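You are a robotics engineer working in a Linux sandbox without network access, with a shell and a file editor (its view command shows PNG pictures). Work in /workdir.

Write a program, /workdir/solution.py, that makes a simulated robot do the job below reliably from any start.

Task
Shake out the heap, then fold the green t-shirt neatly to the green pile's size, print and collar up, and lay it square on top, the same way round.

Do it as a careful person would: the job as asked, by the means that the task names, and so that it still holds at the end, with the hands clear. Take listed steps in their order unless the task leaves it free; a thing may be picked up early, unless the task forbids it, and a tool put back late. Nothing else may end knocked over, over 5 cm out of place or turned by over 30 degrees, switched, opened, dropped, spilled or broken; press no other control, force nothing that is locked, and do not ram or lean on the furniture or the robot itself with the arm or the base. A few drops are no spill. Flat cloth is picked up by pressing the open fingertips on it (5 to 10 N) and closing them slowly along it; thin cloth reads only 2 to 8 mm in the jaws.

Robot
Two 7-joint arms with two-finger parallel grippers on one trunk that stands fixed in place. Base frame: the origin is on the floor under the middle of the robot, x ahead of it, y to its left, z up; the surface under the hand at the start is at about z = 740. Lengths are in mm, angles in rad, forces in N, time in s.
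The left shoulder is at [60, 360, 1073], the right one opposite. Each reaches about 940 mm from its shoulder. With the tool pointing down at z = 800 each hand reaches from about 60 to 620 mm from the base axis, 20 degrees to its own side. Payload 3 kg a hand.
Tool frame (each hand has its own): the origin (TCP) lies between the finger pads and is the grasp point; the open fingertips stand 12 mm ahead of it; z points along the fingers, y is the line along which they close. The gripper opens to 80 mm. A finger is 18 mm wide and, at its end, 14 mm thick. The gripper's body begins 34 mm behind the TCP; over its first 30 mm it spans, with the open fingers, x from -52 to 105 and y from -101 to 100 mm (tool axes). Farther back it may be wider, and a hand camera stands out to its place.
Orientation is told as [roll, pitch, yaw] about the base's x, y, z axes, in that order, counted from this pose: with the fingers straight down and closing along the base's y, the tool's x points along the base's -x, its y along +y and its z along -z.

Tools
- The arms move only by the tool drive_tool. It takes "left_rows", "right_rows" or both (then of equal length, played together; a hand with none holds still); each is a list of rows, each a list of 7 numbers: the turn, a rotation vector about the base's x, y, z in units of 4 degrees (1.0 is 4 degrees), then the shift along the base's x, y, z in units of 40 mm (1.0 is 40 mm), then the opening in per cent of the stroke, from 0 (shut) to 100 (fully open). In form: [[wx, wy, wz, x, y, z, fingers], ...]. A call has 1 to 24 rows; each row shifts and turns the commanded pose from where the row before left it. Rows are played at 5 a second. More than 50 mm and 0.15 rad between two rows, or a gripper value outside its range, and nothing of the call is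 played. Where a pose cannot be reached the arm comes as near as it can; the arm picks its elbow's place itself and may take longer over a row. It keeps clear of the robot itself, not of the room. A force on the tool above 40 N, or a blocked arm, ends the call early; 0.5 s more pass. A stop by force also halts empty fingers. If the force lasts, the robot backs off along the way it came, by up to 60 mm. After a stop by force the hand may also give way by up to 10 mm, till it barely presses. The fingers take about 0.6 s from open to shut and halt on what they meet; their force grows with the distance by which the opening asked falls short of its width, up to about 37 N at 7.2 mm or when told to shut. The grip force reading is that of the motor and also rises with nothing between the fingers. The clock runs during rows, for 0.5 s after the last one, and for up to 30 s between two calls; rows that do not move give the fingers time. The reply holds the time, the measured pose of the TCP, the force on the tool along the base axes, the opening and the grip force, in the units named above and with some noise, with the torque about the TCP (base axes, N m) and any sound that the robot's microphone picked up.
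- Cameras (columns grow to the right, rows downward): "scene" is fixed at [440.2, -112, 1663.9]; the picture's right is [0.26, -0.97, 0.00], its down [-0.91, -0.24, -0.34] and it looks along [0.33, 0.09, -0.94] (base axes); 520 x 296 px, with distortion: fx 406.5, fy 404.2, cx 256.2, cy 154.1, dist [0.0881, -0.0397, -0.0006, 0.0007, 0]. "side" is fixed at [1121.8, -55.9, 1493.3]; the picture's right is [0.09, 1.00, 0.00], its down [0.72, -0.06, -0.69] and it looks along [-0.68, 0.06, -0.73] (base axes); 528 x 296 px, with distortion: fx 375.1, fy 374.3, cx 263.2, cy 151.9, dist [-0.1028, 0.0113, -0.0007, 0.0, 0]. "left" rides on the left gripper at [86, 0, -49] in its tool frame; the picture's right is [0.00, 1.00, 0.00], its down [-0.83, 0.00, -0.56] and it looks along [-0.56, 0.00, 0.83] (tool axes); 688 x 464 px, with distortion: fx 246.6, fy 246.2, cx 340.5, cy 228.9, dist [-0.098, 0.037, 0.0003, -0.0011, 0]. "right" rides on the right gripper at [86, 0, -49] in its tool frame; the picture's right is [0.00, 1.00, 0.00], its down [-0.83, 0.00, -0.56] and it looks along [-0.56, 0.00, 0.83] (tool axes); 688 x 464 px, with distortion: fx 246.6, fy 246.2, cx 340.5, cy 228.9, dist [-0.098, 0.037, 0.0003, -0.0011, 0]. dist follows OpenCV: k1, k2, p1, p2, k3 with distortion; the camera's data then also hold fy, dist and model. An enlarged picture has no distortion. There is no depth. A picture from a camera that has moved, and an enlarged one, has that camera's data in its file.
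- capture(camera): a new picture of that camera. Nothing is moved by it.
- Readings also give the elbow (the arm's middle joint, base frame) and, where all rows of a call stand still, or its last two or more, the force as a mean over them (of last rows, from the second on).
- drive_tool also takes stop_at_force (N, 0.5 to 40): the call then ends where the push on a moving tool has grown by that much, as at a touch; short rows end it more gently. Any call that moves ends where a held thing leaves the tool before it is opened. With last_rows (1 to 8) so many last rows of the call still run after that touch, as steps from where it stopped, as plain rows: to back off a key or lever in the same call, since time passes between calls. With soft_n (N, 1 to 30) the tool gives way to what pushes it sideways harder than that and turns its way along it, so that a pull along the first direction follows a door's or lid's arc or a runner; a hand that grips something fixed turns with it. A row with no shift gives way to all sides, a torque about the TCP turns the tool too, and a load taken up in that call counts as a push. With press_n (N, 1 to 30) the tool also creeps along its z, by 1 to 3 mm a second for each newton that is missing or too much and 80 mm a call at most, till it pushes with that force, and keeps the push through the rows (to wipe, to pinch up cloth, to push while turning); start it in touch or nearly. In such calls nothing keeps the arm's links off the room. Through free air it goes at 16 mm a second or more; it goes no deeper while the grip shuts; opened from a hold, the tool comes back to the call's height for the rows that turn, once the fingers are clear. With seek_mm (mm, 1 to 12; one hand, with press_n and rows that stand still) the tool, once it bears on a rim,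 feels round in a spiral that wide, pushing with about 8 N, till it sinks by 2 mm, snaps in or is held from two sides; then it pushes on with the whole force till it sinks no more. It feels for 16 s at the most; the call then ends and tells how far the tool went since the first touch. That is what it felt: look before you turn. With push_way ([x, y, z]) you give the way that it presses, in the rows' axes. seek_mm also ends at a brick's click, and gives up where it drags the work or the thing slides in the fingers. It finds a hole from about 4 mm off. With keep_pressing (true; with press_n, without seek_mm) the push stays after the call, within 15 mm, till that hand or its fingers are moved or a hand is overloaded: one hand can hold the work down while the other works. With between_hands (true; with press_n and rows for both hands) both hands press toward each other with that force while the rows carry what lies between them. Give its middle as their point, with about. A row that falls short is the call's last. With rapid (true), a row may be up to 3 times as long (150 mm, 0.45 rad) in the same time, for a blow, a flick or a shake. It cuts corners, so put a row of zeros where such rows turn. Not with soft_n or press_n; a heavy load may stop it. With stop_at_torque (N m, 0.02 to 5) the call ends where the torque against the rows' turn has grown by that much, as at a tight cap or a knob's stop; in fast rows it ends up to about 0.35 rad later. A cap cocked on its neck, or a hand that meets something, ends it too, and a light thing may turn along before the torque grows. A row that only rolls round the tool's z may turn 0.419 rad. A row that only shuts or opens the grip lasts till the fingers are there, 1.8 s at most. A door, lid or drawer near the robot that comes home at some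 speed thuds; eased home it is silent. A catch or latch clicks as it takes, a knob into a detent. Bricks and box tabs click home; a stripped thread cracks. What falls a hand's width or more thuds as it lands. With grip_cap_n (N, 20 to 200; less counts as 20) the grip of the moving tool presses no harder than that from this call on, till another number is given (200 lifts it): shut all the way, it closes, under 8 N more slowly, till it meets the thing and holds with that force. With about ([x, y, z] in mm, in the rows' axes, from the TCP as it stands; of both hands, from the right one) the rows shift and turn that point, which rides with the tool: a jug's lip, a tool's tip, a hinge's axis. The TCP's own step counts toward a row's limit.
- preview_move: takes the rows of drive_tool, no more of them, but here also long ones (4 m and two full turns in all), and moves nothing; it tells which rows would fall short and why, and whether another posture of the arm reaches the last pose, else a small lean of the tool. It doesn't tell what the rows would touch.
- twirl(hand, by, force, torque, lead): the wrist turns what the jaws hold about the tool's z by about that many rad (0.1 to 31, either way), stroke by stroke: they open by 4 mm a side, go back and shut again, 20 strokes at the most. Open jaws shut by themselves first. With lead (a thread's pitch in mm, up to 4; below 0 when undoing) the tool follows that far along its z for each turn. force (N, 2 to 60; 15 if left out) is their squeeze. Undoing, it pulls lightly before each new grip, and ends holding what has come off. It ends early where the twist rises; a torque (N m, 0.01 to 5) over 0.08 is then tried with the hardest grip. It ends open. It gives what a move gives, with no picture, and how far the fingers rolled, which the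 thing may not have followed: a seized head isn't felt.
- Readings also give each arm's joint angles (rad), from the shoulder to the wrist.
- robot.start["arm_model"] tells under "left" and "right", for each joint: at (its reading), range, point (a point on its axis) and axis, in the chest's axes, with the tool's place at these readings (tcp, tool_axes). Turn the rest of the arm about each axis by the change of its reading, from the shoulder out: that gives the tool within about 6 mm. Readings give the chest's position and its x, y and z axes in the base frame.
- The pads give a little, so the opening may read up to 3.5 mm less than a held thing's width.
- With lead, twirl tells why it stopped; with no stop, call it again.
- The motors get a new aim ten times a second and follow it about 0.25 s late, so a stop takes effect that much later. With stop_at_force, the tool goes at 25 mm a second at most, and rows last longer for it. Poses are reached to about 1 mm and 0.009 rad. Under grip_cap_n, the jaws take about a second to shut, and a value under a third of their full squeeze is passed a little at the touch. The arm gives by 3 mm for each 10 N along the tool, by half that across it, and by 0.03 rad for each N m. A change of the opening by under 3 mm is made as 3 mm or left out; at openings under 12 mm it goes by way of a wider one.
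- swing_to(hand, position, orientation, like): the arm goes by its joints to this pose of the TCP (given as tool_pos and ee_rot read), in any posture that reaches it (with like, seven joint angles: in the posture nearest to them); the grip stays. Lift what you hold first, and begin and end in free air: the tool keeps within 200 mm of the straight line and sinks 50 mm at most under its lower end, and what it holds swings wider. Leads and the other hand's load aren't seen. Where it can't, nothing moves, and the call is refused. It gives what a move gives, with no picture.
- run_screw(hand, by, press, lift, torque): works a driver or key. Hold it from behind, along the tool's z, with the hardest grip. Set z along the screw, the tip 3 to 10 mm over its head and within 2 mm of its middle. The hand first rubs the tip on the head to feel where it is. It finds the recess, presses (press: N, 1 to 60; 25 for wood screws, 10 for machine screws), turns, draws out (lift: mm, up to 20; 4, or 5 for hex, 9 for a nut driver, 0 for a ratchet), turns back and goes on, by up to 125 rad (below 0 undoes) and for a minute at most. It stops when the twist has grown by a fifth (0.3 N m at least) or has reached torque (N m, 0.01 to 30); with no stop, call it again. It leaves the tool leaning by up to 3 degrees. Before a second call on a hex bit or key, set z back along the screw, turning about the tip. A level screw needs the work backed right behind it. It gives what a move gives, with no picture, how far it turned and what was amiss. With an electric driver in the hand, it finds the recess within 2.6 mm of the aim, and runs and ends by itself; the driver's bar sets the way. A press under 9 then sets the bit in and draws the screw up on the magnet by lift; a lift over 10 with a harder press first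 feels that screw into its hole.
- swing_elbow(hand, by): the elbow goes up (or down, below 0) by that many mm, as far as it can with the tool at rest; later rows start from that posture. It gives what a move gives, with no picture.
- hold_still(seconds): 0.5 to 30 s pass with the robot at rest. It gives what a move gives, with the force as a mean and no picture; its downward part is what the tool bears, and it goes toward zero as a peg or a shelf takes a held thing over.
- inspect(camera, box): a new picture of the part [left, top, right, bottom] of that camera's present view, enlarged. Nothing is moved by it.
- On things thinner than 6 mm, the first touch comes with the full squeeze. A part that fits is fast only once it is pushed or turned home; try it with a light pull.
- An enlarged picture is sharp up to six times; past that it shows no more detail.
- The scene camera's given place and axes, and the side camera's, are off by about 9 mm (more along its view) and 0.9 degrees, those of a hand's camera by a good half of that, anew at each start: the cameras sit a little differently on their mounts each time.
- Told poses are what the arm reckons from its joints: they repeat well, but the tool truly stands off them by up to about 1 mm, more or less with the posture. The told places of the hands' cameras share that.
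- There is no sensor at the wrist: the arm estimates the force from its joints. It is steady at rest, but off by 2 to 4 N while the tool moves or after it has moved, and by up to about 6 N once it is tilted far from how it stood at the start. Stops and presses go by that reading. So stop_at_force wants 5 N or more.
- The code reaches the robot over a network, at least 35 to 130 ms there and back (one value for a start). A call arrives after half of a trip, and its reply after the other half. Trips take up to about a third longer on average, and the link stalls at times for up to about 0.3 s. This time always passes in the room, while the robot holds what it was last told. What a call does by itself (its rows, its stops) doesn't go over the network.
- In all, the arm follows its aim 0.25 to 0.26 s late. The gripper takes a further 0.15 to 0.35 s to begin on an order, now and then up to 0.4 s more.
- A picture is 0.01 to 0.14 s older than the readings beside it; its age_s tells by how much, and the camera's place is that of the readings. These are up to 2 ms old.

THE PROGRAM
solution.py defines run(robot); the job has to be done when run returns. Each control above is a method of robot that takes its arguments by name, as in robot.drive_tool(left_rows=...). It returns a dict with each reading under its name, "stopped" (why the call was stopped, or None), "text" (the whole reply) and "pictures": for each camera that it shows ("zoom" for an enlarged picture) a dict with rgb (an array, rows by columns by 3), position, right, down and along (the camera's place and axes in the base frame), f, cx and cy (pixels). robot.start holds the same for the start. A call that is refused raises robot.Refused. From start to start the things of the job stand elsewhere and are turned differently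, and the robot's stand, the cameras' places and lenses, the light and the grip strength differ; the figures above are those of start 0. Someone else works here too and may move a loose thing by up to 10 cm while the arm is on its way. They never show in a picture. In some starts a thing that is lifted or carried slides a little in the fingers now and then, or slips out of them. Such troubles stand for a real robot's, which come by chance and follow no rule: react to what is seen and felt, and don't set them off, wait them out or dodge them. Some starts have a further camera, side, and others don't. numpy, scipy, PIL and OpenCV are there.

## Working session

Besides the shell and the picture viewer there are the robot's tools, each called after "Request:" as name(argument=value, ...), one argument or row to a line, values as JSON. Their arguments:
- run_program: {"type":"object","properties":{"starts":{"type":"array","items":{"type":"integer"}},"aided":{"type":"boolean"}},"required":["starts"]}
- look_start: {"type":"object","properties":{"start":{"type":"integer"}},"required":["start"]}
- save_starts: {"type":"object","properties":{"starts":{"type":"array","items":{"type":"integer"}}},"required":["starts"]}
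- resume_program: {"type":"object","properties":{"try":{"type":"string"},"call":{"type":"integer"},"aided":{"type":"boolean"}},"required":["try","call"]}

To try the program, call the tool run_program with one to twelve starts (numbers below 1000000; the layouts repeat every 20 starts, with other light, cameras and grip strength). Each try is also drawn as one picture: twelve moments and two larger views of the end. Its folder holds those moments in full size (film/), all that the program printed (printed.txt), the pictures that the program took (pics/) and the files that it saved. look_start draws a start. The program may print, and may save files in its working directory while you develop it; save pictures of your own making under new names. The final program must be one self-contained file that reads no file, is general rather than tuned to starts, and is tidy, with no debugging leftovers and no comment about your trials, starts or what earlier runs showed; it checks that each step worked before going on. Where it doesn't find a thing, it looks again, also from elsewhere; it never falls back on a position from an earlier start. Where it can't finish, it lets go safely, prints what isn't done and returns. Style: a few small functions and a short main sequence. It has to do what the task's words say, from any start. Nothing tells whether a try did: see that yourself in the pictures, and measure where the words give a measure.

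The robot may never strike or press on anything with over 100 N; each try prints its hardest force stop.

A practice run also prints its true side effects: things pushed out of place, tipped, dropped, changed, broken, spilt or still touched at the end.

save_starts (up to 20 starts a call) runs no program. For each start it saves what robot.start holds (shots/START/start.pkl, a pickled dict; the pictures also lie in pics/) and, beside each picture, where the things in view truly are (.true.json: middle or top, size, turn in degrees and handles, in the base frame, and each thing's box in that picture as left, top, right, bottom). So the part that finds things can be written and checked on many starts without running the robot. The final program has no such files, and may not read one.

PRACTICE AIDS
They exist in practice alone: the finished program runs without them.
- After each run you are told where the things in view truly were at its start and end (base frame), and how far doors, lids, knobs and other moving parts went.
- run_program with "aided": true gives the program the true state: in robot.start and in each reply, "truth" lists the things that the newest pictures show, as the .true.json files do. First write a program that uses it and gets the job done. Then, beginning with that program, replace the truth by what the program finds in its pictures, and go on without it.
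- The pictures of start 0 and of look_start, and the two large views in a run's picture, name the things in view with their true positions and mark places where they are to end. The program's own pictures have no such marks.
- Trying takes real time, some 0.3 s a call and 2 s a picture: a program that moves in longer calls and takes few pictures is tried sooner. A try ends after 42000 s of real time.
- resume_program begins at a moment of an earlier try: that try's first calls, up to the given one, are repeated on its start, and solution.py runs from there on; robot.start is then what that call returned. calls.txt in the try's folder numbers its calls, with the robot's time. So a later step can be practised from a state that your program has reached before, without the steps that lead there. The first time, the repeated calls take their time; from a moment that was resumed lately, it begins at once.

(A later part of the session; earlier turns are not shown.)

Request:
run_program(
  starts=[0,1,2,3,4,5,7,9,10,11,14,16],
  aided=true,
)

```text
start 0: the program ran to its end; ended at 35 s after 33 calls; force stops 0; side effects: staff tee on the floor; picture: runs/005_start0/film.png
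truly, at the start (base frame, mm): green t-shirt middle [698.0, -232.0, 784.0], its own corners (two of the hem, then the upper outer ends) [[792.0, -225.0, 743.0], [688.0, -251.0, 742.0], [779.0, -107.0, 752.0], [767.0, -292.0, 741.0]], the middle of its top edge [589.0, -201.0, 744.0], 12% lying open; folded green t-shirt middle [836.0, 265.0, 769.0], turned -83.0 degrees; folded green t-shirt middle [841.0, 264.0, 749.0], turned -86.0 degrees
truly, at the end (base frame, mm): green t-shirt middle [462.0, -261.0, 20.0], its own corners (two of the hem, then the upper outer ends) [[468.0, -36.0, 2.0], [554.0, -219.0, 1.0], [570.0, -542.0, 22.0], [365.0, 38.0, 1.0]], the middle of its top edge [364.0, -320.0, 4.0], 31% lying open
   T [ 792 -225  743] [ 688 -251  742] [ 779 -107  752] [ 767 -292  741] neck [ 589 -201  744] open 0.12 top 884.0
pressed t=5.7 wall=59 l:[ 620  250 1000] w=79.9 F=[0.9, 0.6, -0.4] r:[ 776 -113  753] w=59.9 F=[-1.0, 1.2, 4.3] el 345
shut t=8.1 wall=161 l:[ 620  250 1000] w=79.9 F=[1.0, 0.6, -0.5] r:[ 776 -113  753] w=3.0 F=[-0.6, 0.9, 8.1] el 345
hang t=11.9 wall=327 l:[ 620  250 1000] w=79.9 F=[1.6, -0.4, 0.0] r:[ 620  -60 1615] w=3.0 F=[1.7, -0.8, -3.6] el 345
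   T [ 702 -145  829] [ 576  -70 1044] [ 617  -61 1615] [602 -37 907] neck [ 720  -36 1249] open 0.08 top 1625.0
laid t=15.5 wall=444 l:[ 559  130 1050] w=79.9 F=[0.1, 0.8, 2.1] r:[ 567 -195 1295] w=3.0 F=[-0.2, 0.0, -1.9] el 324
   T [661  45 742] [ 487 -127  747] [ 565 -196 1297] [475 -91 609] neck [ 612 -123  929] open 0.13 top 1306.0
pressed t=19.9 wall=556 l:[662  27 757] w=60.2 F=[-1.9, 2.3, 6.3] r:[ 567 -195 1296] w=3.0 F=[1.1, -0.7, -2.8] el 255
shut t=21.6 wall=602 l:[662  28 757] w=3.0 F=[-0.2, 0.5, 5.2] r:[ 567 -195 1296] w=3.0 F=[1.1, -1.4, -2.9] el 255
diag t=24.6 wall=692 l:[ 719  230 1318] w=3.0 F=[-0.7, -2.9, -1.6] r:[ 720 -526 1321] w=3.0 F=[0.8, 2.8, -3.3] el 343
   T [ 727  246 1304] [ 675  -64 1023] [ 718 -526 1321] [743 -41 825] neck [ 674 -377  975] open 0.13 top 1329.0
   q l [-0.023, 0.079, 0.232, 1.522, -0.04, 1.023, -1.356] el [165.3, 342.9, 1382.1] r [0.023, 0.12, -0.328, 1.463, 0.206, 1.063, -0.34] el [175.8, -384.1, 1376.9]
down t=30.2 wall=795 l:[450 230 821] w=3.0 F=[-1.1, -2.7, 0.4] r:[ 449 -526  821] w=3.0 F=[1.9, 2.2, -0.8] el 334
   T [452 248 807] [620 -67 741] [ 449 -526  823] [884 -52 741] neck [ 711 -393  742] open 0.62 top 832.0
   q l [0.042, 0.169, 0.25, 2.686, -0.147, 0.288, -1.138] el [191.0, 334.0, 1371.1] r [-0.056, 0.197, -0.309, 2.644, 0.195, 0.311, -0.548] el [197.0, -393.1, 1367.2]
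end t=34.6 wall=865 l:[ 520  200 1230] w=79.9 F=[-0.6, -1.9, 0.0] r:[ 519 -201 1230] w=79.9 F=[-0.4, -0.1, 0.1] el 335
   T [468 -36   2] [ 554 -219    1] [ 570 -542   22] [365  38   1] neck [ 364 -320    4] open 0.31 top 74.0
   q l [-0.117, -0.065, 0.4, 1.693, 0.096, 1.759, 0.288] el [119.1, 335.0, 1392.9] r [0.304, -0.059, -0.003, 1.693, 0.073, 1.759, 0.3] el [121.1, -340.9, 1393.0]

start 1: the program ran to its end; ended at 41 s after 33 calls; force stops 0; side effects: staff tee on the floor; picture: runs/005_start1/film.png
truly, at the start (base frame, mm): green t-shirt middle [698.0, -233.0, 784.0], its own corners (two of the hem, then the upper outer ends) [[792.0, -225.0, 743.0], [688.0, -251.0, 742.0], [779.0, -108.0, 752.0], [767.0, -292.0, 741.0]], the middle of its top edge [589.0, -201.0, 744.0], 12% lying open; folded green t-shirt middle [781.0, 319.0, 769.0], turned -96.0 degrees; folded green t-shirt middle [785.0, 306.0, 749.0], turned -98.0 degrees
truly, at the end (base frame, mm): green t-shirt middle [478.0, -70.0, 17.0], its own corners (two of the hem, then the upper outer ends) [[493.0, -383.0, 2.0], [621.0, -58.0, 2.0], [425.0, 197.0, 29.0], [358.0, -281.0, 1.0]], the middle of its top edge [415.0, 61.0, 14.0], 31% lying open
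   T [ 792 -225  743] [ 688 -251  742] [ 779 -108  752] [ 767 -292  741] neck [ 589 -201  744] open 0.12 top 884.0
pressed t=5.2 wall=80 l:[ 620  250 1000] w=80.0 F=[-0.5, -0.1, 0.5] r:[ 793 -225  760] w=40.0 F=[0.0, 0.3, 7.3] el 346
shut t=10.8 wall=386 l:[ 620  250 1000] w=80.0 F=[-0.4, -0.4, 0.7] r:[ 793 -225  755] w=4.4 F=[1.2, 0.0, 7.1] el 346
hang t=14.7 wall=537 l:[ 620  250 1000] w=80.0 F=[0.0, 0.2, 0.0] r:[ 618  -60 1617] w=4.4 F=[1.4, -1.7, 0.5] el 346
   T [ 630  -55 1608] [ 570    3 1168] [ 566 -106  833] [ 632   15 1065] neck [ 662 -129  926] open 0.08 top 1620.0
laid t=18.3 wall=627 l:[ 560  130 1050] w=80.0 F=[0.6, 1.2, 0.4] r:[ 703 -234 1293] w=4.4 F=[0.9, -0.3, 0.8] el 324
   T [ 712 -233 1282] [ 733 -150  851] [647  11 741] [ 801 -275  741] neck [726 -73 742] open 0.14 top 1296.0
pressed t=22.3 wall=717 l:[647  -7 758] w=60.0 F=[1.3, 1.6, 5.5] r:[ 702 -234 1294] w=4.4 F=[0.9, -1.1, 0.3] el 246
shut t=27.9 wall=834 l:[648  -7 758] w=5.3 F=[2.1, 1.8, 6.6] r:[ 702 -234 1294] w=4.4 F=[0.9, -1.1, 0.2] el 247
diag t=31.3 wall=889 l:[ 718  229 1317] w=4.8 F=[-1.3, -4.4, -0.3] r:[ 720 -521 1320] w=3.9 F=[0.5, 3.4, 1.3] el 344
   T [ 729 -521 1306] [ 765 -176 1063] [ 686  251 1282] [ 712 -236  873] neck [729 108 993] open 0.14 top 1326.0
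   q l [-0.077, 0.082, 0.291, 1.517, -0.049, 1.037, -1.349] el [165.9, 344.0, 1382.1] r [-0.154, 0.115, -0.126, 1.464, 0.169, 1.063, -0.319] el [174.9, -388.0, 1377.9]
down t=36.8 wall=936 l:[452 230 819] w=4.8 F=[-1.1, -3.1, 0.3] r:[ 450 -523  820] w=3.9 F=[1.0, 3.5, 0.9] el 338
   T [ 451 -523  804] [ 654 -180  760] [416 268 782] [ 821 -240  742] neck [697 103 742] open 0.55 top 830.0
   q l [-0.009, 0.18, 0.29, 2.679, -0.175, 0.286, -1.127] el [194.9, 338.1, 1369.9] r [-0.208, 0.19, -0.166, 2.646, 0.113, 0.307, -0.473] el [194.2, -402.0, 1367.9]
end t=41.2 wall=959 l:[ 520  200 1230] w=79.8 F=[-1.7, -0.2, 0.4] r:[ 520 -200 1231] w=79.6 F=[-0.6, 0.8, 0.0] el 334
   T [ 493 -383    2] [621 -58   2] [425 197  29] [ 358 -281    1] neck [415  61  14] open 0.31 top 67.0
   q l [-0.169, -0.065, 0.45, 1.691, 0.101, 1.761, 0.284] el [119.0, 334.1, 1393.0] r [0.103, -0.059, 0.19, 1.689, 0.086, 1.759, 0.293] el [119.9, -338.0, 1393.0]

start 2: the program ran to its end; ended at 36 s after 33 calls; force stops 0; side effects: none; picture: runs/005_start2/film.png
truly, at the start (base frame, mm): green t-shirt middle [698.0, -233.0, 784.0], its own corners (two of the hem, then the upper outer ends) [[792.0, -225.0, 743.0], [688.0, -251.0, 742.0], [779.0, -108.0, 752.0], [767.0, -292.0, 741.0]], the middle of its top edge [589.0, -201.0, 744.0], 12% lying open; folded green t-shirt middle [768.0, 250.0, 769.0], turned -72.0 degrees; folded green t-shirt middle [772.0, 243.0, 749.0], turned -75.0 degrees
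truly, at the end (base frame, mm): green t-shirt middle [573.0, -178.0, 718.0], its own corners (two of the hem, then the upper outer ends) [[484.0, 214.0, 665.0], [675.0, -90.0, 742.0], [458.0, -450.0, 552.0], [711.0, -36.0, 741.0]], the middle of its top edge [718.0, -400.0, 743.0], 44% lying open
   T [ 792 -225  743] [ 688 -251  742] [ 779 -108  752] [ 767 -292  741] neck [ 589 -201  744] open 0.12 top 884.0
pressed t=5.3 wall=65 l:[ 620  250 1001] w=80.1 F=[0.4, -0.5, 0.5] r:[ 776 -114  753] w=60.1 F=[-1.9, -0.6, 6.8] el 344
shut t=10.9 wall=310 l:[ 620  250 1001] w=80.1 F=[0.5, -0.4, 0.4] r:[ 776 -114  754] w=3.4 F=[0.7, -0.7, 6.6] el 344
hang t=14.7 wall=459 l:[ 620  250 1000] w=80.1 F=[2.3, -0.3, 0.8] r:[ 619  -60 1615] w=3.4 F=[1.6, -0.2, -2.7] el 344
   T [ 688 -153  825] [ 584  -55 1041] [ 615  -60 1618] [609 -34 905] neck [ 724  -71 1250] open 0.07 top 1626.0
laid t=18.4 wall=558 l:[ 560  130 1050] w=80.1 F=[0.3, -1.3, -0.5] r:[ 580 -187 1300] w=3.4 F=[0.8, -0.3, -0.8] el 323
   T [658  25 742] [495 -84 772] [ 578 -187 1303] [486  45 748] neck [ 657 -150  932] open 0.13 top 1311.0
pressed t=22.6 wall=663 l:[659   7 758] w=60.3 F=[-0.1, -0.6, 6.9] r:[ 580 -188 1300] w=3.4 F=[1.6, 0.6, -1.5] el 237
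shut t=24.2 wall=703 l:[659   6 758] w=3.1 F=[-0.4, -1.0, 5.5] r:[ 580 -188 1300] w=3.4 F=[1.6, 0.7, -1.5] el 236
diag t=27.2 wall=760 l:[ 719  231 1315] w=2.9 F=[1.0, -2.3, -0.9] r:[ 720 -529 1320] w=3.4 F=[2.7, -0.2, -2.0] el 342
   T [ 732  236 1288] [ 677  -68 1010] [ 719 -528 1323] [729 -35 818] neck [ 695 -376  975] open 0.13 top 1331.0
   q l [0.056, 0.073, 0.148, 1.536, -0.031, 1.007, -1.356] el [163.0, 342.0, 1382.1] r [0.007, 0.131, -0.319, 1.445, 0.216, 1.08, -0.356] el [178.8, -385.0, 1375.9]
down t=31.4 wall=834 l:[450 230 821] w=2.6 F=[1.8, -1.6, 0.2] r:[ 450 -530  820] w=3.4 F=[0.5, -0.4, 0.1] el 329
   T [460 237 794] [684 -86 742] [ 450 -529  823] [711 -35 741] neck [ 709 -399  744] open 0.55 top 829.0
   q l [0.133, 0.168, 0.169, 2.683, -0.103, 0.295, -1.173] el [189.9, 328.9, 1371.0] r [-0.028, 0.204, -0.339, 2.639, 0.223, 0.311, -0.572] el [199.1, -390.9, 1367.1]
end t=35.6 wall=878 l:[ 520  199 1229] w=79.8 F=[0.2, -0.5, -0.2] r:[ 520 -201 1230] w=80.1 F=[1.3, 1.0, 0.0] el 336
   T [484 214 665] [675 -90 742] [ 458 -450  552] [711 -36 741] neck [ 718 -400  743] open 0.44 top 760.0
   q l [-0.007, -0.063, 0.297, 1.695, 0.093, 1.754, 0.291] el [119.2, 336.1, 1392.9] r [0.298, -0.059, 0.003, 1.693, 0.072, 1.758, 0.307] el [120.9, -341.0, 1392.9]

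start 3: the program ran to its end; ended at 39 s after 33 calls; force stops 0; side effects: staff tee on the floor; picture: runs/005_start3/film.png
truly, at the start (base frame, mm): green t-shirt middle [698.0, -233.0, 784.0], its own corners (two of the hem, then the upper outer ends) [[792.0, -225.0, 743.0], [688.0, -251.0, 742.0], [779.0, -108.0, 752.0], [767.0, -292.0, 741.0]], the middle of its top edge [589.0, -201.0, 744.0], 12% lying open; folded green t-shirt middle [804.0, 323.0, 769.0], turned -96.0 degrees; folded green t-shirt middle [808.0, 310.0, 749.0], turned -99.0 degrees
truly, at the end (base frame, mm): green t-shirt middle [445.0, -160.0, 13.0], its own corners (two of the hem, then the upper outer ends) [[585.0, -538.0, 10.0], [329.0, -293.0, 1.0], [254.0, 77.0, 20.0], [407.0, -124.0, 21.0]], the middle of its top edge [515.0, 76.0, 2.0], 44% lying open
   T [ 792 -225  743] [ 688 -251  742] [ 779 -108  752] [ 767 -292  741] neck [ 589 -201  744] open 0.12 top 884.0
pressed t=5.5 wall=87 l:[ 620  250 1000] w=80.0 F=[-0.7, -1.1, -0.7] r:[ 793 -225  760] w=40.2 F=[0.6, 0.2, 7.1] el 344
shut t=11.1 wall=379 l:[ 620  250 1000] w=80.0 F=[0.3, -0.9, -0.8] r:[ 793 -225  756] w=4.2 F=[0.5, -0.7, 6.8] el 344
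hang t=14.9 wall=517 l:[ 620  250 1000] w=80.0 F=[0.2, -0.3, -1.2] r:[ 619  -60 1615] w=4.0 F=[1.4, 0.2, -0.1] el 344
   T [ 633  -54 1610] [ 680   36 1175] [566 -49 831] [ 685 -101 1060] neck [642 -94 900] open 0.09 top 1617.0
laid t=18.6 wall=603 l:[ 560  130 1050] w=80.0 F=[1.4, 0.7, -0.1] r:[ 703 -291 1294] w=4.0 F=[0.1, 2.1, 0.0] el 322
   T [ 715 -290 1284] [ 808 -309  856] [656 -19 741] [ 684 -346  741] neck [735 -79 742] open 0.15 top 1296.0
pressed t=22.9 wall=697 l:[656 -37 757] w=59.8 F=[-1.1, 0.2, 5.7] r:[ 703 -292 1294] w=4.0 F=[0.4, 0.4, -0.7] el 218
shut t=25.7 wall=756 l:[658 -37 757] w=5.0 F=[0.7, -0.7, 8.0] r:[ 703 -292 1294] w=4.0 F=[-0.1, 0.9, -0.7] el 218
diag t=29.4 wall=837 l:[ 718  229 1316] w=4.6 F=[1.4, -5.8, -1.0] r:[ 720 -522 1321] w=3.5 F=[-0.3, 5.8, -1.8] el 342
   T [ 730 -522 1308] [ 762 -176 1063] [ 724  256 1292] [ 712 -115  992] neck [ 726  169 1243] open 0.15 top 1330.0
   q l [0.038, 0.075, 0.169, 1.531, -0.035, 1.019, -1.351] el [164.0, 341.8, 1381.9] r [-0.182, 0.115, -0.096, 1.461, 0.166, 1.063, -0.312] el [174.0, -389.0, 1377.2]
down t=33.3 wall=912 l:[451 231 821] w=4.5 F=[0.4, -5.5, -0.6] r:[ 449 -525  820] w=3.4 F=[1.7, 5.5, -0.5] el 330
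   T [ 453 -524  804] [ 643 -184  752] [449 260 798] [ 689 -133  747] neck [466 168 750] open 0.34 top 840.0
   q l [0.119, 0.169, 0.178, 2.684, -0.108, 0.281, -1.168] el [190.9, 330.1, 1371.2] r [-0.199, 0.192, -0.178, 2.646, 0.134, 0.304, -0.501] el [194.0, -402.2, 1368.0]
end t=38.5 wall=939 l:[ 518  201 1228] w=79.7 F=[-0.2, -1.0, -0.3] r:[ 519 -201 1230] w=80.0 F=[0.9, -0.2, -0.2] el 337
   T [ 585 -538   10] [ 329 -293    1] [254  77  20] [ 407 -124   21] neck [515  76   2] open 0.44 top 58.0
   q l [-0.026, -0.073, 0.307, 1.71, 0.106, 1.745, 0.283] el [115.9, 336.8, 1394.1] r [0.119, -0.065, 0.176, 1.698, 0.079, 1.754, 0.291] el [118.0, -338.0, 1393.9]

start 4: the program ran to its end; ended at 37 s after 32 calls; force stops 0; side effects: none; picture: runs/005_start4/film.png
truly, at the start (base frame, mm): green t-shirt middle [682.0, -188.0, 784.0], its own corners (two of the hem, then the upper outer ends) [[588.0, -195.0, 743.0], [692.0, -169.0, 742.0], [601.0, -313.0, 752.0], [613.0, -128.0, 741.0]], the middle of its top edge [791.0, -219.0, 744.0], 12% lying open; folded green t-shirt middle [788.0, 292.0, 769.0], turned -103.0 degrees; folded green t-shirt middle [789.0, 286.0, 749.0], turned -105.0 degrees
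truly, at the end (base frame, mm): green t-shirt middle [626.0, -141.0, 727.0], its own corners (two of the hem, then the upper outer ends) [[752.0, 248.0, 784.0], [467.0, -60.0, 747.0], [771.0, -435.0, 633.0], [473.0, -20.0, 562.0]], the middle of its top edge [480.0, -358.0, 715.0], 49% lying open
   T [ 588 -195  743] [ 692 -169  742] [ 601 -313  752] [ 613 -128  741] neck [ 791 -219  744] open 0.12 top 884.0
pressed t=5.4 wall=61 l:[ 620  250 1000] w=80.1 F=[0.9, -1.6, 0.9] r:[ 606 -306  753] w=59.8 F=[0.1, -0.3, 8.1] el 342
shut t=11.0 wall=304 l:[ 620  250 1000] w=80.1 F=[0.9, -1.6, 0.9] r:[ 607 -306  754] w=3.9 F=[1.3, 0.1, 6.3] el 342
hang t=14.8 wall=452 l:[ 620  250 1000] w=80.1 F=[1.2, -1.7, 1.5] r:[ 619  -61 1617] w=3.7 F=[-0.6, 1.3, -1.5] el 342
   T [661  14 866] [ 669 -122 1091] [ 611  -66 1622] [ 701 -144  959] neck [ 567  -70 1288] open 0.06 top 1639.0
laid t=18.5 wall=545 l:[ 560  130 1050] w=80.1 F=[0.6, -0.8, 1.0] r:[ 608 -355 1260] w=3.7 F=[-1.2, 1.8, -0.4] el 322
   T [619  -2 742] [ 679 -320  748] [ 601 -357 1268] [ 698 -175  742] neck [ 575 -351  920] open 0.17 top 1281.0
pressed t=22.8 wall=638 l:[619 -21 756] w=59.8 F=[-1.5, -0.1, 6.6] r:[ 608 -355 1260] w=3.7 F=[-0.1, 0.3, -1.3] el 212
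shut t=24.4 wall=673 l:[619 -20 756] w=4.4 F=[-0.3, -0.9, 6.8] r:[ 608 -355 1260] w=3.7 F=[-0.4, 0.4, -1.6] el 213
diag t=27.4 wall=736 l:[ 719  230 1317] w=4.2 F=[0.6, -1.0, -1.7] r:[ 720 -489 1319] w=3.7 F=[-1.3, 1.9, -0.8] el 340
   T [ 720  249 1313] [705 -44 990] [ 714 -490 1329] [730  -9 844] neck [ 724 -351  995] open 0.14 top 1339.0
   q l [0.164, 0.079, 0.037, 1.52, -0.026, 1.026, -1.356] el [165.0, 339.9, 1381.9] r [-0.026, 0.084, -0.202, 1.51, 0.15, 1.038, -0.265] el [166.0, -379.2, 1381.0]
down t=32.0 wall=825 l:[759 230 820] w=4.2 F=[-0.9, -1.5, 1.0] r:[ 760 -489  820] w=3.7 F=[-1.1, 0.3, 1.0] el 318
   T [759 249 816] [466 -61 747] [ 757 -490  830] [460 -23 563] neck [ 481 -361  723] open 0.52 top 839.0
   q l [0.14, 0.738, 0.045, 1.751, -0.07, 0.391, -1.346] el [331.1, 318.0, 1250.8] r [-0.079, 0.745, -0.108, 1.733, 0.281, 0.426, -0.391] el [333.1, -389.9, 1250.0]
end t=36.6 wall=886 l:[ 520  200 1230] w=80.1 F=[1.5, -1.0, 1.9] r:[ 520 -200 1230] w=80.1 F=[2.1, -1.2, 0.4] el 342
   T [752 248 784] [467 -60 747] [ 771 -435  633] [473 -20 562] neck [ 480 -358  715] open 0.49 top 807.0
   q l [0.344, -0.061, -0.042, 1.693, 0.07, 1.756, 0.309] el [121.0, 342.0, 1393.1] r [0.323, -0.056, -0.021, 1.688, 0.07, 1.759, 0.309] el [122.0, -341.0, 1393.0]

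start 5: the program ran to its end; ended at 36 s after 32 calls; force stops 0; side effects: none; picture: runs/005_start5/film.png
truly, at the start (base frame, mm): green t-shirt middle [698.0, -233.0, 784.0], its own corners (two of the hem, then the upper outer ends) [[792.0, -225.0, 743.0], [688.0, -251.0, 742.0], [779.0, -108.0, 752.0], [767.0, -292.0, 741.0]], the middle of its top edge [589.0, -201.0, 744.0], 12% lying open; folded green t-shirt middle [841.0, 276.0, 769.0], turned -107.0 degrees; folded green t-shirt middle [841.0, 276.0, 749.0], turned -109.0 degrees
truly, at the end (base frame, mm): green t-shirt middle [651.0, -110.0, 736.0], its own corners (two of the hem, then the upper outer ends) [[793.0, -432.0, 638.0], [520.0, -181.0, 741.0], [761.0, 227.0, 796.0], [488.0, -252.0, 587.0]], the middle of its top edge [482.0, 94.0, 719.0], 53% lying open
   T [ 792 -225  743] [ 688 -251  742] [ 779 -108  752] [ 767 -292  741] neck [ 589 -201  744] open 0.12 top 884.0
pressed t=5.5 wall=106 l:[ 620  250 1000] w=79.9 F=[-0.3, 1.4, -1.7] r:[ 794 -224  759] w=40.3 F=[0.8, -1.4, 5.5] el 343
shut t=8.3 wall=256 l:[ 620  250 1000] w=79.9 F=[-0.5, 1.5, -1.2] r:[ 793 -224  754] w=4.6 F=[1.3, -0.1, 6.5] el 343
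hang t=12.3 wall=414 l:[ 620  250 1000] w=79.9 F=[0.5, 1.5, 0.0] r:[ 619  -60 1615] w=4.3 F=[1.8, -0.7, -0.6] el 343
   T [ 631  -56 1611] [ 570   25 1174] [580 -83 825] [ 633   12 1054] neck [ 632 -149  918] open 0.07 top 1613.0
laid t=16.0 wall=510 l:[ 560  130 1050] w=79.9 F=[0.1, 0.1, 1.2] r:[ 689 -258 1300] w=4.3 F=[3.1, -1.3, 0.1] el 322
   T [ 699 -256 1292] [ 654 -153  869] [656   2 741] [ 723 -139  788] neck [ 694 -103  744] open 0.13 top 1301.0
pressed t=20.5 wall=615 l:[657 -16 757] w=59.7 F=[-0.5, 2.0, 6.5] r:[ 689 -257 1300] w=4.3 F=[2.1, -2.3, 0.0] el 220
shut t=22.7 wall=678 l:[658 -17 757] w=4.0 F=[1.0, 0.7, 7.8] r:[ 689 -257 1300] w=4.3 F=[2.3, -2.3, -0.9] el 220
diag t=25.7 wall=746 l:[ 718  230 1317] w=4.0 F=[1.7, -4.0, -1.8] r:[ 720 -529 1320] w=4.6 F=[1.1, 4.0, -1.8] el 341
   T [ 729 -530 1310] [ 751 -193 1056] [ 716  249 1299] [ 710 -252  863] neck [732  87 995] open 0.12 top 1325.0
   q l [0.105, 0.077, 0.099, 1.522, -0.03, 1.031, -1.358] el [163.8, 341.1, 1382.0] r [-0.162, 0.124, -0.133, 1.45, 0.185, 1.068, -0.337] el [177.0, -390.2, 1375.8]
down t=30.6 wall=840 l:[761 230 820] w=4.0 F=[0.2, -3.1, -0.3] r:[ 760 -530  820] w=4.6 F=[1.2, 3.1, 1.5] el 326
   T [ 765 -531  808] [ 527 -183  741] [754 250 807] [ 438 -249  602] neck [480  92 727] open 0.51 top 829.0
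   q l [0.098, 0.745, 0.087, 1.74, -0.138, 0.396, -1.293] el [333.1, 326.0, 1250.0] r [-0.18, 0.763, -0.065, 1.695, 0.243, 0.436, -0.424] el [333.1, -415.2, 1244.0]
end t=35.8 wall=888 l:[ 520  201 1229] w=79.9 F=[0.0, 0.8, -0.1] r:[ 520 -201 1230] w=79.9 F=[-1.1, -0.3, 0.5] el 341
   T [ 793 -432  638] [ 520 -181  741] [761 227 796] [ 488 -252  587] neck [482  94 719] open 0.53 top 813.0
   q l [0.269, -0.065, 0.028, 1.7, 0.08, 1.751, 0.302] el [119.0, 341.0, 1393.9] r [0.241, -0.063, 0.058, 1.696, 0.073, 1.756, 0.302] el [119.0, -340.1, 1394.0]

start 7: the program ran to its end; ended at 36 s after 33 calls; force stops 0; side effects: staff tee on the floor; picture: runs/005_start7/film.png
truly, at the start (base frame, mm): green t-shirt middle [682.0, -188.0, 784.0], its own corners (two of the hem, then the upper outer ends) [[588.0, -195.0, 743.0], [692.0, -169.0, 742.0], [601.0, -313.0, 752.0], [613.0, -128.0, 741.0]], the middle of its top edge [791.0, -219.0, 744.0], 12% lying open; folded green t-shirt middle [809.0, 295.0, 769.0], turned -93.0 degrees; folded green t-shirt middle [814.0, 283.0, 749.0], turned -96.0 degrees
truly, at the end (base frame, mm): green t-shirt middle [465.0, -230.0, 18.0], its own corners (two of the hem, then the upper outer ends) [[642.0, -417.0, 2.0], [372.0, -255.0, 13.0], [533.0, -39.0, 1.0], [323.0, -185.0, 1.0]], the middle of its top edge [335.0, -89.0, 10.0], 28% lying open
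   T [ 588 -195  743] [ 692 -169  742] [ 601 -313  752] [ 613 -128  741] neck [ 791 -219  744] open 0.12 top 884.0
pressed t=5.4 wall=85 l:[ 620  250 1000] w=80.1 F=[0.8, 1.5, 0.2] r:[ 589 -195  759] w=40.0 F=[-0.6, -1.3, 6.9] el 345
shut t=7.5 wall=196 l:[ 620  250 1000] w=80.1 F=[1.1, 1.4, 0.6] r:[ 589 -195  758] w=4.1 F=[0.7, -0.1, 6.7] el 345
hang t=11.3 wall=359 l:[ 620  250 1000] w=80.1 F=[0.8, 1.3, 0.6] r:[ 620  -61 1616] w=3.7 F=[0.9, 2.1, -3.9] el 345
   T [ 631  -57 1604] [ 584  -80 1227] [722 -88 890] [ 539  -55 1100] neck [611 -53 962] open 0.07 top 1639.0
laid t=15.0 wall=471 l:[ 560  129 1051] w=80.1 F=[-0.2, 1.5, -0.2] r:[ 547 -252 1235] w=3.7 F=[2.1, 1.2, -2.6] el 323
   T [ 555 -252 1220] [ 533 -245  834] [648 -18 741] [ 512 -212  741] neck [542  39 742] open 0.16 top 1255.0
pressed t=19.4 wall=590 l:[648 -36 760] w=60.2 F=[-1.0, 2.2, 6.9] r:[ 547 -252 1236] w=3.7 F=[0.9, 1.3, -2.0] el 228
shut t=22.4 wall=687 l:[649 -36 760] w=7.3 F=[-1.1, 0.9, 7.1] r:[ 547 -252 1236] w=3.7 F=[0.3, 1.6, -0.6] el 228
  MISS left 6 [ 720.  230. 1320.]
  MISS right 6 [ 720. -465. 1320.]
diag t=25.4 wall=771 l:[ 718  225 1318] w=7.0 F=[-0.2, -10.9, 0.3] r:[ 721 -459 1321] w=4.8 F=[0.3, 12.8, -2.2] el 343
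   T [ 725 -460 1304] [ 764 -119 1085] [ 797  210 1222] [ 686  -74 1027] neck [ 708  198 1117] open 0.15 top 1339.0
   q l [-0.035, 0.079, 0.253, 1.524, -0.038, 1.021, -1.358] el [164.9, 342.9, 1382.0] r [0.059, 0.075, -0.241, 1.518, 0.129, 1.042, -0.225] el [163.9, -374.1, 1382.0]
down t=31.2 wall=900 l:[454 234 820] w=4.8 F=[0.0, -11.6, -0.9] r:[ 450 -471  821] w=4.8 F=[0.4, 12.9, -2.1] el 336
   T [ 444 -472  804] [ 641 -119  758] [550 274 747] [ 720 -170  741] neck [695 155 757] open 0.43 top 834.0
   q l [0.026, 0.178, 0.25, 2.677, -0.171, 0.29, -1.129] el [194.0, 336.0, 1370.2] r [-0.009, 0.157, -0.241, 2.705, 0.113, 0.281, -0.351] el [188.1, -380.9, 1372.8]
end t=35.9 wall=930 l:[ 517  203 1227] w=80.1 F=[-1.9, 0.6, -1.1] r:[ 519 -203 1231] w=80.1 F=[0.5, -0.4, -2.2] el 335
   T [ 642 -417    2] [ 372 -255   13] [533 -39   1] [ 323 -185    1] neck [335 -89  10] open 0.28 top 63.0
   q l [-0.124, -0.079, 0.394, 1.714, 0.11, 1.752, 0.281] el [115.1, 335.0, 1393.8] r [0.239, -0.066, 0.052, 1.7, 0.08, 1.754, 0.307] el [118.1, -341.0, 1393.9]

start 9: the program ran to its end; ended at 33 s after 33 calls; force stops 0; side effects: staff tee on the floor; picture: runs/005_start9/film.png
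truly, at the start (base frame, mm): green t-shirt middle [682.0, -188.0, 784.0], its own corners (two of the hem, then the upper outer ends) [[588.0, -195.0, 743.0], [692.0, -169.0, 742.0], [601.0, -313.0, 752.0], [613.0, -128.0, 741.0]], the middle of its top edge [791.0, -219.0, 744.0], 12% lying open; folded green t-shirt middle [735.0, 323.0, 769.0], turned -97.0 degrees; folded green t-shirt middle [738.0, 312.0, 749.0], turned -100.0 degrees
truly, at the end (base frame, mm): green t-shirt middle [441.0, -273.0, 14.0], its own corners (two of the hem, then the upper outer ends) [[466.0, -636.0, 2.0], [337.0, -373.0, 18.0], [312.0, -94.0, 12.0], [296.0, -224.0, 1.0]], the middle of its top edge [422.0, -40.0, 13.0], 35% lying open
   T [ 588 -195  743] [ 692 -169  742] [ 601 -313  752] [ 613 -128  741] neck [ 791 -219  744] open 0.12 top 884.0
pressed t=5.4 wall=96 l:[ 620  250 1000] w=80.0 F=[2.3, -1.0, -0.5] r:[ 589 -194  760] w=40.0 F=[-1.6, 1.5, 7.1] el 343
shut t=7.0 wall=181 l:[ 620  250 1000] w=80.0 F=[2.2, -1.0, -0.5] r:[ 589 -195  757] w=3.6 F=[-1.9, -1.2, 6.1] el 343
hang t=10.8 wall=341 l:[ 620  250 1000] w=80.0 F=[2.5, -0.9, -1.3] r:[ 620  -60 1616] w=3.2 F=[-0.7, -0.7, -1.9] el 343
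   T [ 633  -54 1609] [ 609 -122 1209] [747 -64 869] [ 579  -31 1081] neck [ 610 -147  927] open 0.07 top 1637.0
laid t=14.4 wall=437 l:[ 560  130 1050] w=80.0 F=[0.7, -0.4, 0.1] r:[ 523 -276 1257] w=3.2 F=[-0.9, 0.0, -1.3] el 323
   T [ 534 -274 1245] [ 495 -330  841] [625 -74 741] [ 490 -107  762] neck [481 -50 690] open 0.17 top 1273.0
pressed t=18.6 wall=535 l:[625 -92 757] w=60.2 F=[-0.3, 1.2, 5.5] r:[ 523 -276 1257] w=3.2 F=[-2.5, 0.8, -2.4] el 193
shut t=21.0 wall=610 l:[625 -92 757] w=7.2 F=[-1.0, 0.5, 6.9] r:[ 523 -276 1257] w=3.2 F=[-1.4, 1.1, -3.0] el 192
diag t=24.0 wall=714 l:[ 718  225 1318] w=6.6 F=[3.0, -12.2, -2.2] r:[ 721 -480 1320] w=3.8 F=[-2.1, 11.7, -1.4] el 342
   T [ 731 -480 1304] [ 756 -116 1094] [ 743  235 1297] [ 730 -168  938] neck [ 702  140 1017] open 0.11 top 1335.0
   q l [0.044, 0.08, 0.168, 1.517, -0.024, 1.026, -1.361] el [166.0, 341.8, 1382.1] r [0.086, 0.091, -0.311, 1.501, 0.168, 1.051, -0.271] el [168.9, -376.1, 1381.0]
down t=28.0 wall=811 l:[453 231 822] w=6.1 F=[1.6, -12.7, -1.9] r:[ 449 -487  820] w=3.9 F=[-0.1, 13.3, -3.1] el 330
   T [ 452 -487  801] [ 628 -117  751] [469 236 804] [ 759 -188  741] neck [675 160 744] open 0.42 top 841.0
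   q l [0.112, 0.169, 0.183, 2.679, -0.12, 0.291, -1.162] el [190.1, 329.9, 1371.1] r [0.035, 0.175, -0.311, 2.684, 0.18, 0.293, -0.443] el [193.0, -380.1, 1370.0]
end t=32.9 wall=864 l:[ 517  204 1228] w=80.0 F=[0.7, 0.8, -1.8] r:[ 520 -204 1230] w=80.0 F=[1.1, -2.6, -1.4] el 337
   T [ 466 -636    2] [ 337 -373   18] [312 -94  12] [ 296 -224    1] neck [422 -40  13] open 0.35 top 59.0
   q l [-0.024, -0.073, 0.298, 1.71, 0.105, 1.754, 0.281] el [115.9, 337.1, 1394.1] r [0.312, -0.061, -0.014, 1.693, 0.066, 1.761, 0.316] el [119.9, -341.8, 1393.1]

start 10: the program ran to its end; ended at 37 s after 32 calls; force stops 0; side effects: none; picture: runs/005_start10/film.png
truly, at the start (base frame, mm): green t-shirt middle [698.0, -233.0, 784.0], its own corners (two of the hem, then the upper outer ends) [[792.0, -225.0, 743.0], [688.0, -251.0, 742.0], [779.0, -108.0, 752.0], [767.0, -292.0, 741.0]], the middle of its top edge [589.0, -201.0, 744.0], 12% lying open; folded green t-shirt middle [742.0, 262.0, 769.0], turned -80.0 degrees; folded green t-shirt middle [747.0, 264.0, 749.0], turned -83.0 degrees
truly, at the end (base frame, mm): green t-shirt middle [606.0, -210.0, 711.0], its own corners (two of the hem, then the upper outer ends) [[808.0, 108.0, 760.0], [578.0, -98.0, 755.0], [677.0, -414.0, 532.0], [475.0, -34.0, 572.0]], the middle of its top edge [461.0, -398.0, 632.0], 42% lying open
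   T [ 792 -225  743] [ 688 -251  742] [ 779 -108  752] [ 767 -292  741] neck [ 589 -201  744] open 0.12 top 884.0
pressed t=6.0 wall=70 l:[ 620  250 1000] w=80.0 F=[0.8, 1.6, 0.4] r:[ 775 -114  754] w=60.1 F=[-1.1, 0.1, 5.6] el 344
shut t=8.6 wall=193 l:[ 620  250 1000] w=80.0 F=[0.8, 1.8, 0.4] r:[ 776 -115  754] w=2.7 F=[0.7, -0.8, 6.6] el 344
hang t=12.5 wall=353 l:[ 620  250 1000] w=80.0 F=[0.8, 0.7, 1.8] r:[ 619  -60 1615] w=2.7 F=[-2.3, -2.0, 1.3] el 344
   T [ 657 -113  821] [ 598  -37 1041] [ 616  -61 1617] [602 -33 906] neck [ 715  -67 1248] open 0.06 top 1625.0
laid t=16.3 wall=469 l:[ 559  130 1050] w=80.0 F=[1.0, 1.5, 0.2] r:[ 612 -228 1304] w=2.7 F=[-1.0, -1.1, -1.1] el 323
   T [660  -9 742] [ 543 -101  781] [ 610 -227 1307] [521  15 753] neck [ 678 -197  935] open 0.13 top 1315.0
pressed t=20.9 wall=599 l:[660 -26 760] w=60.1 F=[0.2, 1.1, 7.6] r:[ 612 -227 1304] w=2.7 F=[-0.7, -1.3, -0.1] el 225
shut t=22.7 wall=659 l:[659 -27 760] w=3.1 F=[0.3, 0.4, 7.0] r:[ 612 -227 1304] w=2.7 F=[-0.7, -1.3, -0.2] el 225
diag t=25.8 wall=738 l:[ 720  229 1319] w=3.1 F=[-0.1, -4.1, -0.9] r:[ 721 -533 1320] w=2.7 F=[-0.4, 4.8, -0.2] el 342
   T [ 731  247 1303] [ 669  -27 1082] [ 720 -532 1323] [731 -13 855] neck [ 698 -362  993] open 0.15 top 1331.0
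   q l [0.024, 0.08, 0.185, 1.517, -0.033, 1.023, -1.356] el [166.0, 342.0, 1381.0] r [-0.059, 0.134, -0.255, 1.438, 0.213, 1.08, -0.356] el [180.0, -387.8, 1375.1]
down t=30.8 wall=829 l:[761 230 820] w=3.1 F=[-0.3, -3.4, 0.6] r:[ 759 -534  819] w=2.7 F=[-1.2, 3.7, -1.2] el 337
   T [768 244 801] [558 -23 751] [ 759 -533  822] [474  -2 575] neck [ 487 -358  702] open 0.49 top 829.0
   q l [0.038, 0.749, 0.147, 1.74, -0.236, 0.401, -1.234] el [334.2, 336.8, 1249.1] r [-0.122, 0.77, -0.133, 1.689, 0.337, 0.452, -0.487] el [335.0, -405.0, 1243.0]
end t=36.3 wall=886 l:[ 520  201 1229] w=80.0 F=[1.6, 0.0, 2.3] r:[ 519 -202 1231] w=80.0 F=[1.5, 0.7, -1.9] el 340
   T [808 108 760] [578 -98 755] [ 677 -414  532] [475 -34 572] neck [ 461 -398  632] open 0.42 top 780.0
   q l [0.175, -0.061, 0.117, 1.696, 0.086, 1.756, 0.298] el [119.9, 340.1, 1393.0] r [0.339, -0.065, -0.037, 1.696, 0.068, 1.756, 0.298] el [119.1, -342.1, 1394.0]

start 11: the program ran to its end; ended at 38 s after 32 calls; force stops 0; side effects: none; picture: runs/005_start11/film.png
truly, at the start (base frame, mm): green t-shirt middle [682.0, -187.0, 784.0], its own corners (two of the hem, then the upper outer ends) [[588.0, -195.0, 743.0], [692.0, -169.0, 742.0], [601.0, -313.0, 752.0], [613.0, -128.0, 741.0]], the middle of its top edge [791.0, -219.0, 744.0], 12% lying open; folded green t-shirt middle [781.0, 270.0, 769.0], turned -109.0 degrees; folded green t-shirt middle [780.0, 271.0, 749.0], turned -112.0 degrees
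truly, at the end (base frame, mm): green t-shirt middle [636.0, -130.0, 732.0], its own corners (two of the hem, then the upper outer ends) [[752.0, -419.0, 624.0], [509.0, -193.0, 742.0], [778.0, 207.0, 792.0], [484.0, -260.0, 575.0]], the middle of its top edge [470.0, 82.0, 709.0], 53% lying open
   T [ 588 -195  743] [ 692 -169  742] [ 601 -313  752] [ 613 -128  741] neck [ 791 -219  744] open 0.12 top 884.0
pressed t=5.3 wall=84 l:[ 620  250 1000] w=80.0 F=[-0.6, -0.1, 1.4] r:[ 588 -195  760] w=40.0 F=[0.8, -1.3, 5.4] el 342
shut t=10.9 wall=322 l:[ 620  250 1000] w=80.0 F=[-0.7, -0.1, 0.8] r:[ 588 -195  756] w=4.0 F=[-0.3, -2.0, 7.3] el 342
hang t=14.6 wall=459 l:[ 620  250 1000] w=80.0 F=[0.4, -0.6, 1.8] r:[ 620  -61 1618] w=4.0 F=[1.0, 0.1, -2.3] el 342
   T [ 635  -55 1612] [ 575  -74 1198] [731 -31 862] [ 574  -31 1082] neck [ 587 -125  926] open 0.08 top 1630.0
laid t=18.2 wall=546 l:[ 560  130 1050] w=80.0 F=[-2.1, -0.1, 1.6] r:[ 539 -310 1266] w=4.0 F=[-0.1, 1.1, -0.9] el 322
   T [ 552 -308 1255] [ 494 -355  837] [648 -19 743] [ 528 -148  769] neck [483 -85 709] open 0.17 top 1274.0
pressed t=22.6 wall=649 l:[648 -37 759] w=60.0 F=[-3.8, -0.7, 6.1] r:[ 539 -310 1266] w=4.0 F=[0.0, -0.4, -0.6] el 207
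shut t=25.5 wall=721 l:[649 -38 759] w=3.4 F=[-4.4, 0.2, 8.2] r:[ 538 -310 1266] w=4.0 F=[0.1, -0.5, -0.3] el 207
diag t=28.4 wall=774 l:[ 720  231 1316] w=3.4 F=[-1.1, -2.0, 1.1] r:[ 721 -492 1320] w=4.2 F=[-0.4, 3.0, -1.6] el 340
   T [ 732 -493 1306] [ 751 -169 1041] [ 725  242 1307] [ 743 -244  860] neck [726 109 971] open 0.11 top 1330.0
   q l [0.147, 0.073, 0.052, 1.534, -0.023, 1.009, -1.365] el [162.9, 340.1, 1382.1] r [0.091, 0.099, -0.337, 1.487, 0.178, 1.058, -0.284] el [171.0, -376.9, 1380.0]
down t=33.1 wall=856 l:[760 229 821] w=3.4 F=[-1.8, -2.0, 0.9] r:[ 758 -493  820] w=4.2 F=[-0.1, 1.7, -0.6] el 319
   T [ 767 -494  805] [ 516 -172  741] [763 241 811] [ 437 -249  601] neck [470 102 704] open 0.55 top 824.0
   q l [0.136, 0.738, 0.049, 1.745, -0.087, 0.396, -1.321] el [330.9, 319.0, 1251.1] r [0.021, 0.759, -0.22, 1.723, 0.429, 0.45, -0.49] el [336.0, -372.1, 1246.9]
end t=37.6 wall=905 l:[ 520  200 1230] w=79.6 F=[0.1, 0.9, -0.8] r:[ 520 -201 1230] w=80.0 F=[1.6, -1.7, -0.1] el 342
   T [ 752 -419  624] [ 509 -193  742] [778 207 792] [ 484 -260  575] neck [470  82 709] open 0.53 top 793.0
   q l [0.33, -0.061, -0.026, 1.693, 0.072, 1.754, 0.307] el [119.9, 342.1, 1393.0] r [0.494, -0.063, -0.183, 1.696, 0.058, 1.752, 0.319] el [121.0, -344.1, 1394.2]

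start 14: the program ran to its end; ended at 36 s after 33 calls; force stops 0; side effects: staff tee on the floor; picture: runs/005_start14/film.png
truly, at the start (base frame, mm): green t-shirt middle [698.0, -233.0, 784.0], its own corners (two of the hem, then the upper outer ends) [[792.0, -225.0, 743.0], [688.0, -251.0, 742.0], [779.0, -108.0, 752.0], [767.0, -292.0, 741.0]], the middle of its top edge [589.0, -201.0, 744.0], 12% lying open; folded green t-shirt middle [723.0, 273.0, 769.0], turned -82.0 degrees; folded green t-shirt middle [727.0, 274.0, 749.0], turned -84.0 degrees
truly, at the end (base frame, mm): green t-shirt middle [541.0, -220.0, 16.0], its own corners (two of the hem, then the upper outer ends) [[457.0, 58.0, 5.0], [710.0, -92.0, 2.0], [542.0, -526.0, 23.0], [376.0, 5.0, 1.0]], the middle of its top edge [480.0, -347.0, 2.0], 38% lying open
   T [ 792 -225  743] [ 688 -251  742] [ 779 -108  752] [ 767 -292  741] neck [ 589 -201  744] open 0.12 top 884.0
pressed t=6.6 wall=61 l:[ 620  250 1000] w=80.1 F=[-0.5, 2.5, 0.7] r:[ 776 -115  754] w=60.1 F=[-0.9, -0.8, 6.9] el 342
shut t=8.9 wall=158 l:[ 620  250 1000] w=80.1 F=[-0.9, 2.8, 0.8] r:[ 776 -114  754] w=3.3 F=[-0.2, 0.1, 6.0] el 342
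hang t=13.4 wall=346 l:[ 620  250 1000] w=80.1 F=[-0.9, 3.2, 0.6] r:[ 618  -60 1614] w=3.1 F=[-0.9, 0.7, -1.4] el 342
   T [644 -33 816] [ 559  -45 1042] [ 615  -62 1617] [541 -15 908] neck [ 687    0 1245] open 0.07 top 1625.0
laid t=17.1 wall=460 l:[ 560  130 1050] w=80.1 F=[0.2, 0.3, 0.4] r:[ 625 -308 1309] w=3.1 F=[-0.9, 0.3, -1.4] el 322
   T [675 -52 742] [ 579 -203  776] [ 622 -308 1312] [565 -79 743] neck [ 693 -307  941] open 0.14 top 1321.0
pressed t=21.4 wall=580 l:[676 -70 755] w=60.1 F=[-1.7, 0.9, 4.9] r:[ 625 -308 1309] w=3.1 F=[-0.7, -1.2, -1.6] el 194
shut t=23.8 wall=653 l:[676 -71 755] w=4.4 F=[-3.0, -0.2, 7.1] r:[ 625 -308 1309] w=3.1 F=[-1.9, -0.1, -1.2] el 194
diag t=26.8 wall=742 l:[ 720  231 1317] w=4.2 F=[-0.6, -0.5, -0.6] r:[ 721 -538 1320] w=3.3 F=[-0.3, 3.0, -1.6] el 341
   T [ 740  258 1319] [ 695  -63 1035] [ 718 -538 1324] [737 -15 863] neck [ 693 -362  993] open 0.11 top 1336.0
   q l [0.108, 0.075, 0.094, 1.529, -0.026, 1.009, -1.363] el [163.9, 341.1, 1381.9] r [-0.086, 0.133, -0.234, 1.445, 0.211, 1.066, -0.361] el [179.0, -388.9, 1376.1]
down t=30.7 wall=824 l:[449 230 821] w=4.2 F=[-1.7, -0.5, 1.6] r:[ 448 -538  821] w=3.3 F=[0.6, 1.7, -0.3] el 327
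   T [469 258 816] [636 -76 741] [ 449 -538  825] [766 -30 741] neck [ 682 -379  742] open 0.54 top 843.0
   q l [0.175, 0.162, 0.131, 2.69, -0.072, 0.284, -1.201] el [188.0, 327.0, 1372.0] r [-0.108, 0.204, -0.284, 2.632, 0.185, 0.312, -0.562] el [197.9, -397.8, 1366.0]
end t=35.2 wall=874 l:[ 520  200 1230] w=80.1 F=[-1.4, 1.3, 1.1] r:[ 520 -200 1230] w=79.6 F=[0.1, -0.7, -0.4] el 337
   T [457  58   5] [710 -92   2] [ 542 -526   23] [376   5   1] neck [ 480 -347    2] open 0.38 top 75.0
   q l [0.037, -0.059, 0.251, 1.689, 0.091, 1.758, 0.291] el [120.0, 337.0, 1393.0] r [0.22, -0.058, 0.079, 1.689, 0.077, 1.759, 0.3] el [120.9, -340.1, 1393.1]

start 16: the program ran to its end; ended at 42 s after 32 calls; force stops 0; side effects: none; picture: runs/005_start16/film.png
truly, at the start (base frame, mm): green t-shirt middle [682.0, -187.0, 784.0], its own corners (two of the hem, then the upper outer ends) [[588.0, -195.0, 743.0], [692.0, -169.0, 742.0], [601.0, -313.0, 752.0], [613.0, -128.0, 741.0]], the middle of its top edge [791.0, -219.0, 744.0], 12% lying open
truly, at the end (base frame, mm): green t-shirt middle [648.0, -115.0, 734.0], its own corners (two of the hem, then the upper outer ends) [[758.0, 259.0, 796.0], [493.0, -44.0, 751.0], [802.0, -434.0, 662.0], [480.0, 4.0, 583.0]], the middle of its top edge [483.0, -330.0, 736.0], 54% lying open
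   T [ 588 -195  743] [ 692 -169  742] [ 601 -313  752] [ 613 -128  741] neck [ 791 -219  744] open 0.12 top 884.0
pressed t=5.3 wall=57 l:[ 620  250 1000] w=80.0 F=[1.7, -0.3, -1.8] r:[ 606 -307  754] w=60.0 F=[-1.5, 0.3, 5.8] el 342
shut t=10.9 wall=301 l:[ 620  250 1000] w=80.0 F=[1.7, 0.6, -1.5] r:[ 606 -306  754] w=3.8 F=[1.5, 0.4, 6.9] el 342
hang t=14.6 wall=453 l:[ 620  250 1000] w=80.0 F=[0.5, -0.4, -0.5] r:[ 618  -61 1617] w=3.6 F=[0.4, 1.2, 0.9] el 342
   T [637   8 868] [ 661 -123 1092] [ 611  -65 1621] [ 678 -162  961] neck [ 565  -46 1287] open 0.07 top 1640.0
laid t=18.3 wall=554 l:[ 560  130 1050] w=80.0 F=[2.2, 0.5, -0.4] r:[ 631 -348 1259] w=3.6 F=[0.8, 1.3, 0.9] el 322
   T [599 -25 748] [ 697 -315  753] [ 624 -350 1266] [ 718 -183  741] neck [ 584 -358  919] open 0.15 top 1280.0
pressed t=22.6 wall=660 l:[600 -43 757] w=60.0 F=[2.7, 1.1, 5.6] r:[ 631 -348 1258] w=3.6 F=[1.7, 0.5, 0.5] el 205
shut t=28.1 wall=777 l:[600 -43 756] w=6.0 F=[0.9, 0.4, 6.9] r:[ 631 -348 1258] w=3.6 F=[1.6, 0.3, 0.6] el 205
diag t=31.8 wall=854 l:[ 719  230 1316] w=5.2 F=[1.2, -2.7, -1.5] r:[ 721 -488 1321] w=3.8 F=[1.2, 2.3, 0.7] el 340
   T [ 725  253 1305] [ 716  -38 1013] [ 715 -489 1329] [734   4 854] neck [ 732 -333 1003] open 0.1 top 1341.0
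   q l [0.141, 0.073, 0.061, 1.532, -0.028, 1.012, -1.361] el [164.0, 339.9, 1382.0] r [-0.059, 0.091, -0.166, 1.492, 0.138, 1.054, -0.255] el [168.9, -379.8, 1379.9]
down t=36.5 wall=914 l:[759 230 821] w=5.2 F=[0.1, -1.4, -1.2] r:[ 759 -486  820] w=3.6 F=[-1.0, 2.0, 1.1] el 320
   T [762 253 809] [494 -47 751] [ 756 -487  829] [450   2 590] neck [ 483 -334  737] open 0.54 top 838.0
   q l [0.133, 0.737, 0.052, 1.751, -0.082, 0.394, -1.326] el [329.9, 320.1, 1252.1] r [-0.091, 0.742, -0.091, 1.738, 0.251, 0.422, -0.37] el [332.1, -392.0, 1250.1]
end t=41.9 wall=941 l:[ 519  200 1230] w=80.0 F=[1.9, -0.3, -0.9] r:[ 519 -200 1230] w=80.0 F=[-0.3, 0.2, -0.2] el 342
   T [758 259 796] [493 -44 751] [ 802 -434  662] [480   4 583] neck [ 483 -330  736] open 0.54 top 821.0
   q l [0.328, -0.061, -0.026, 1.693, 0.075, 1.756, 0.304] el [120.1, 341.8, 1393.1] r [0.293, -0.058, 0.007, 1.691, 0.077, 1.761, 0.312] el [121.0, -341.1, 1393.0]
```

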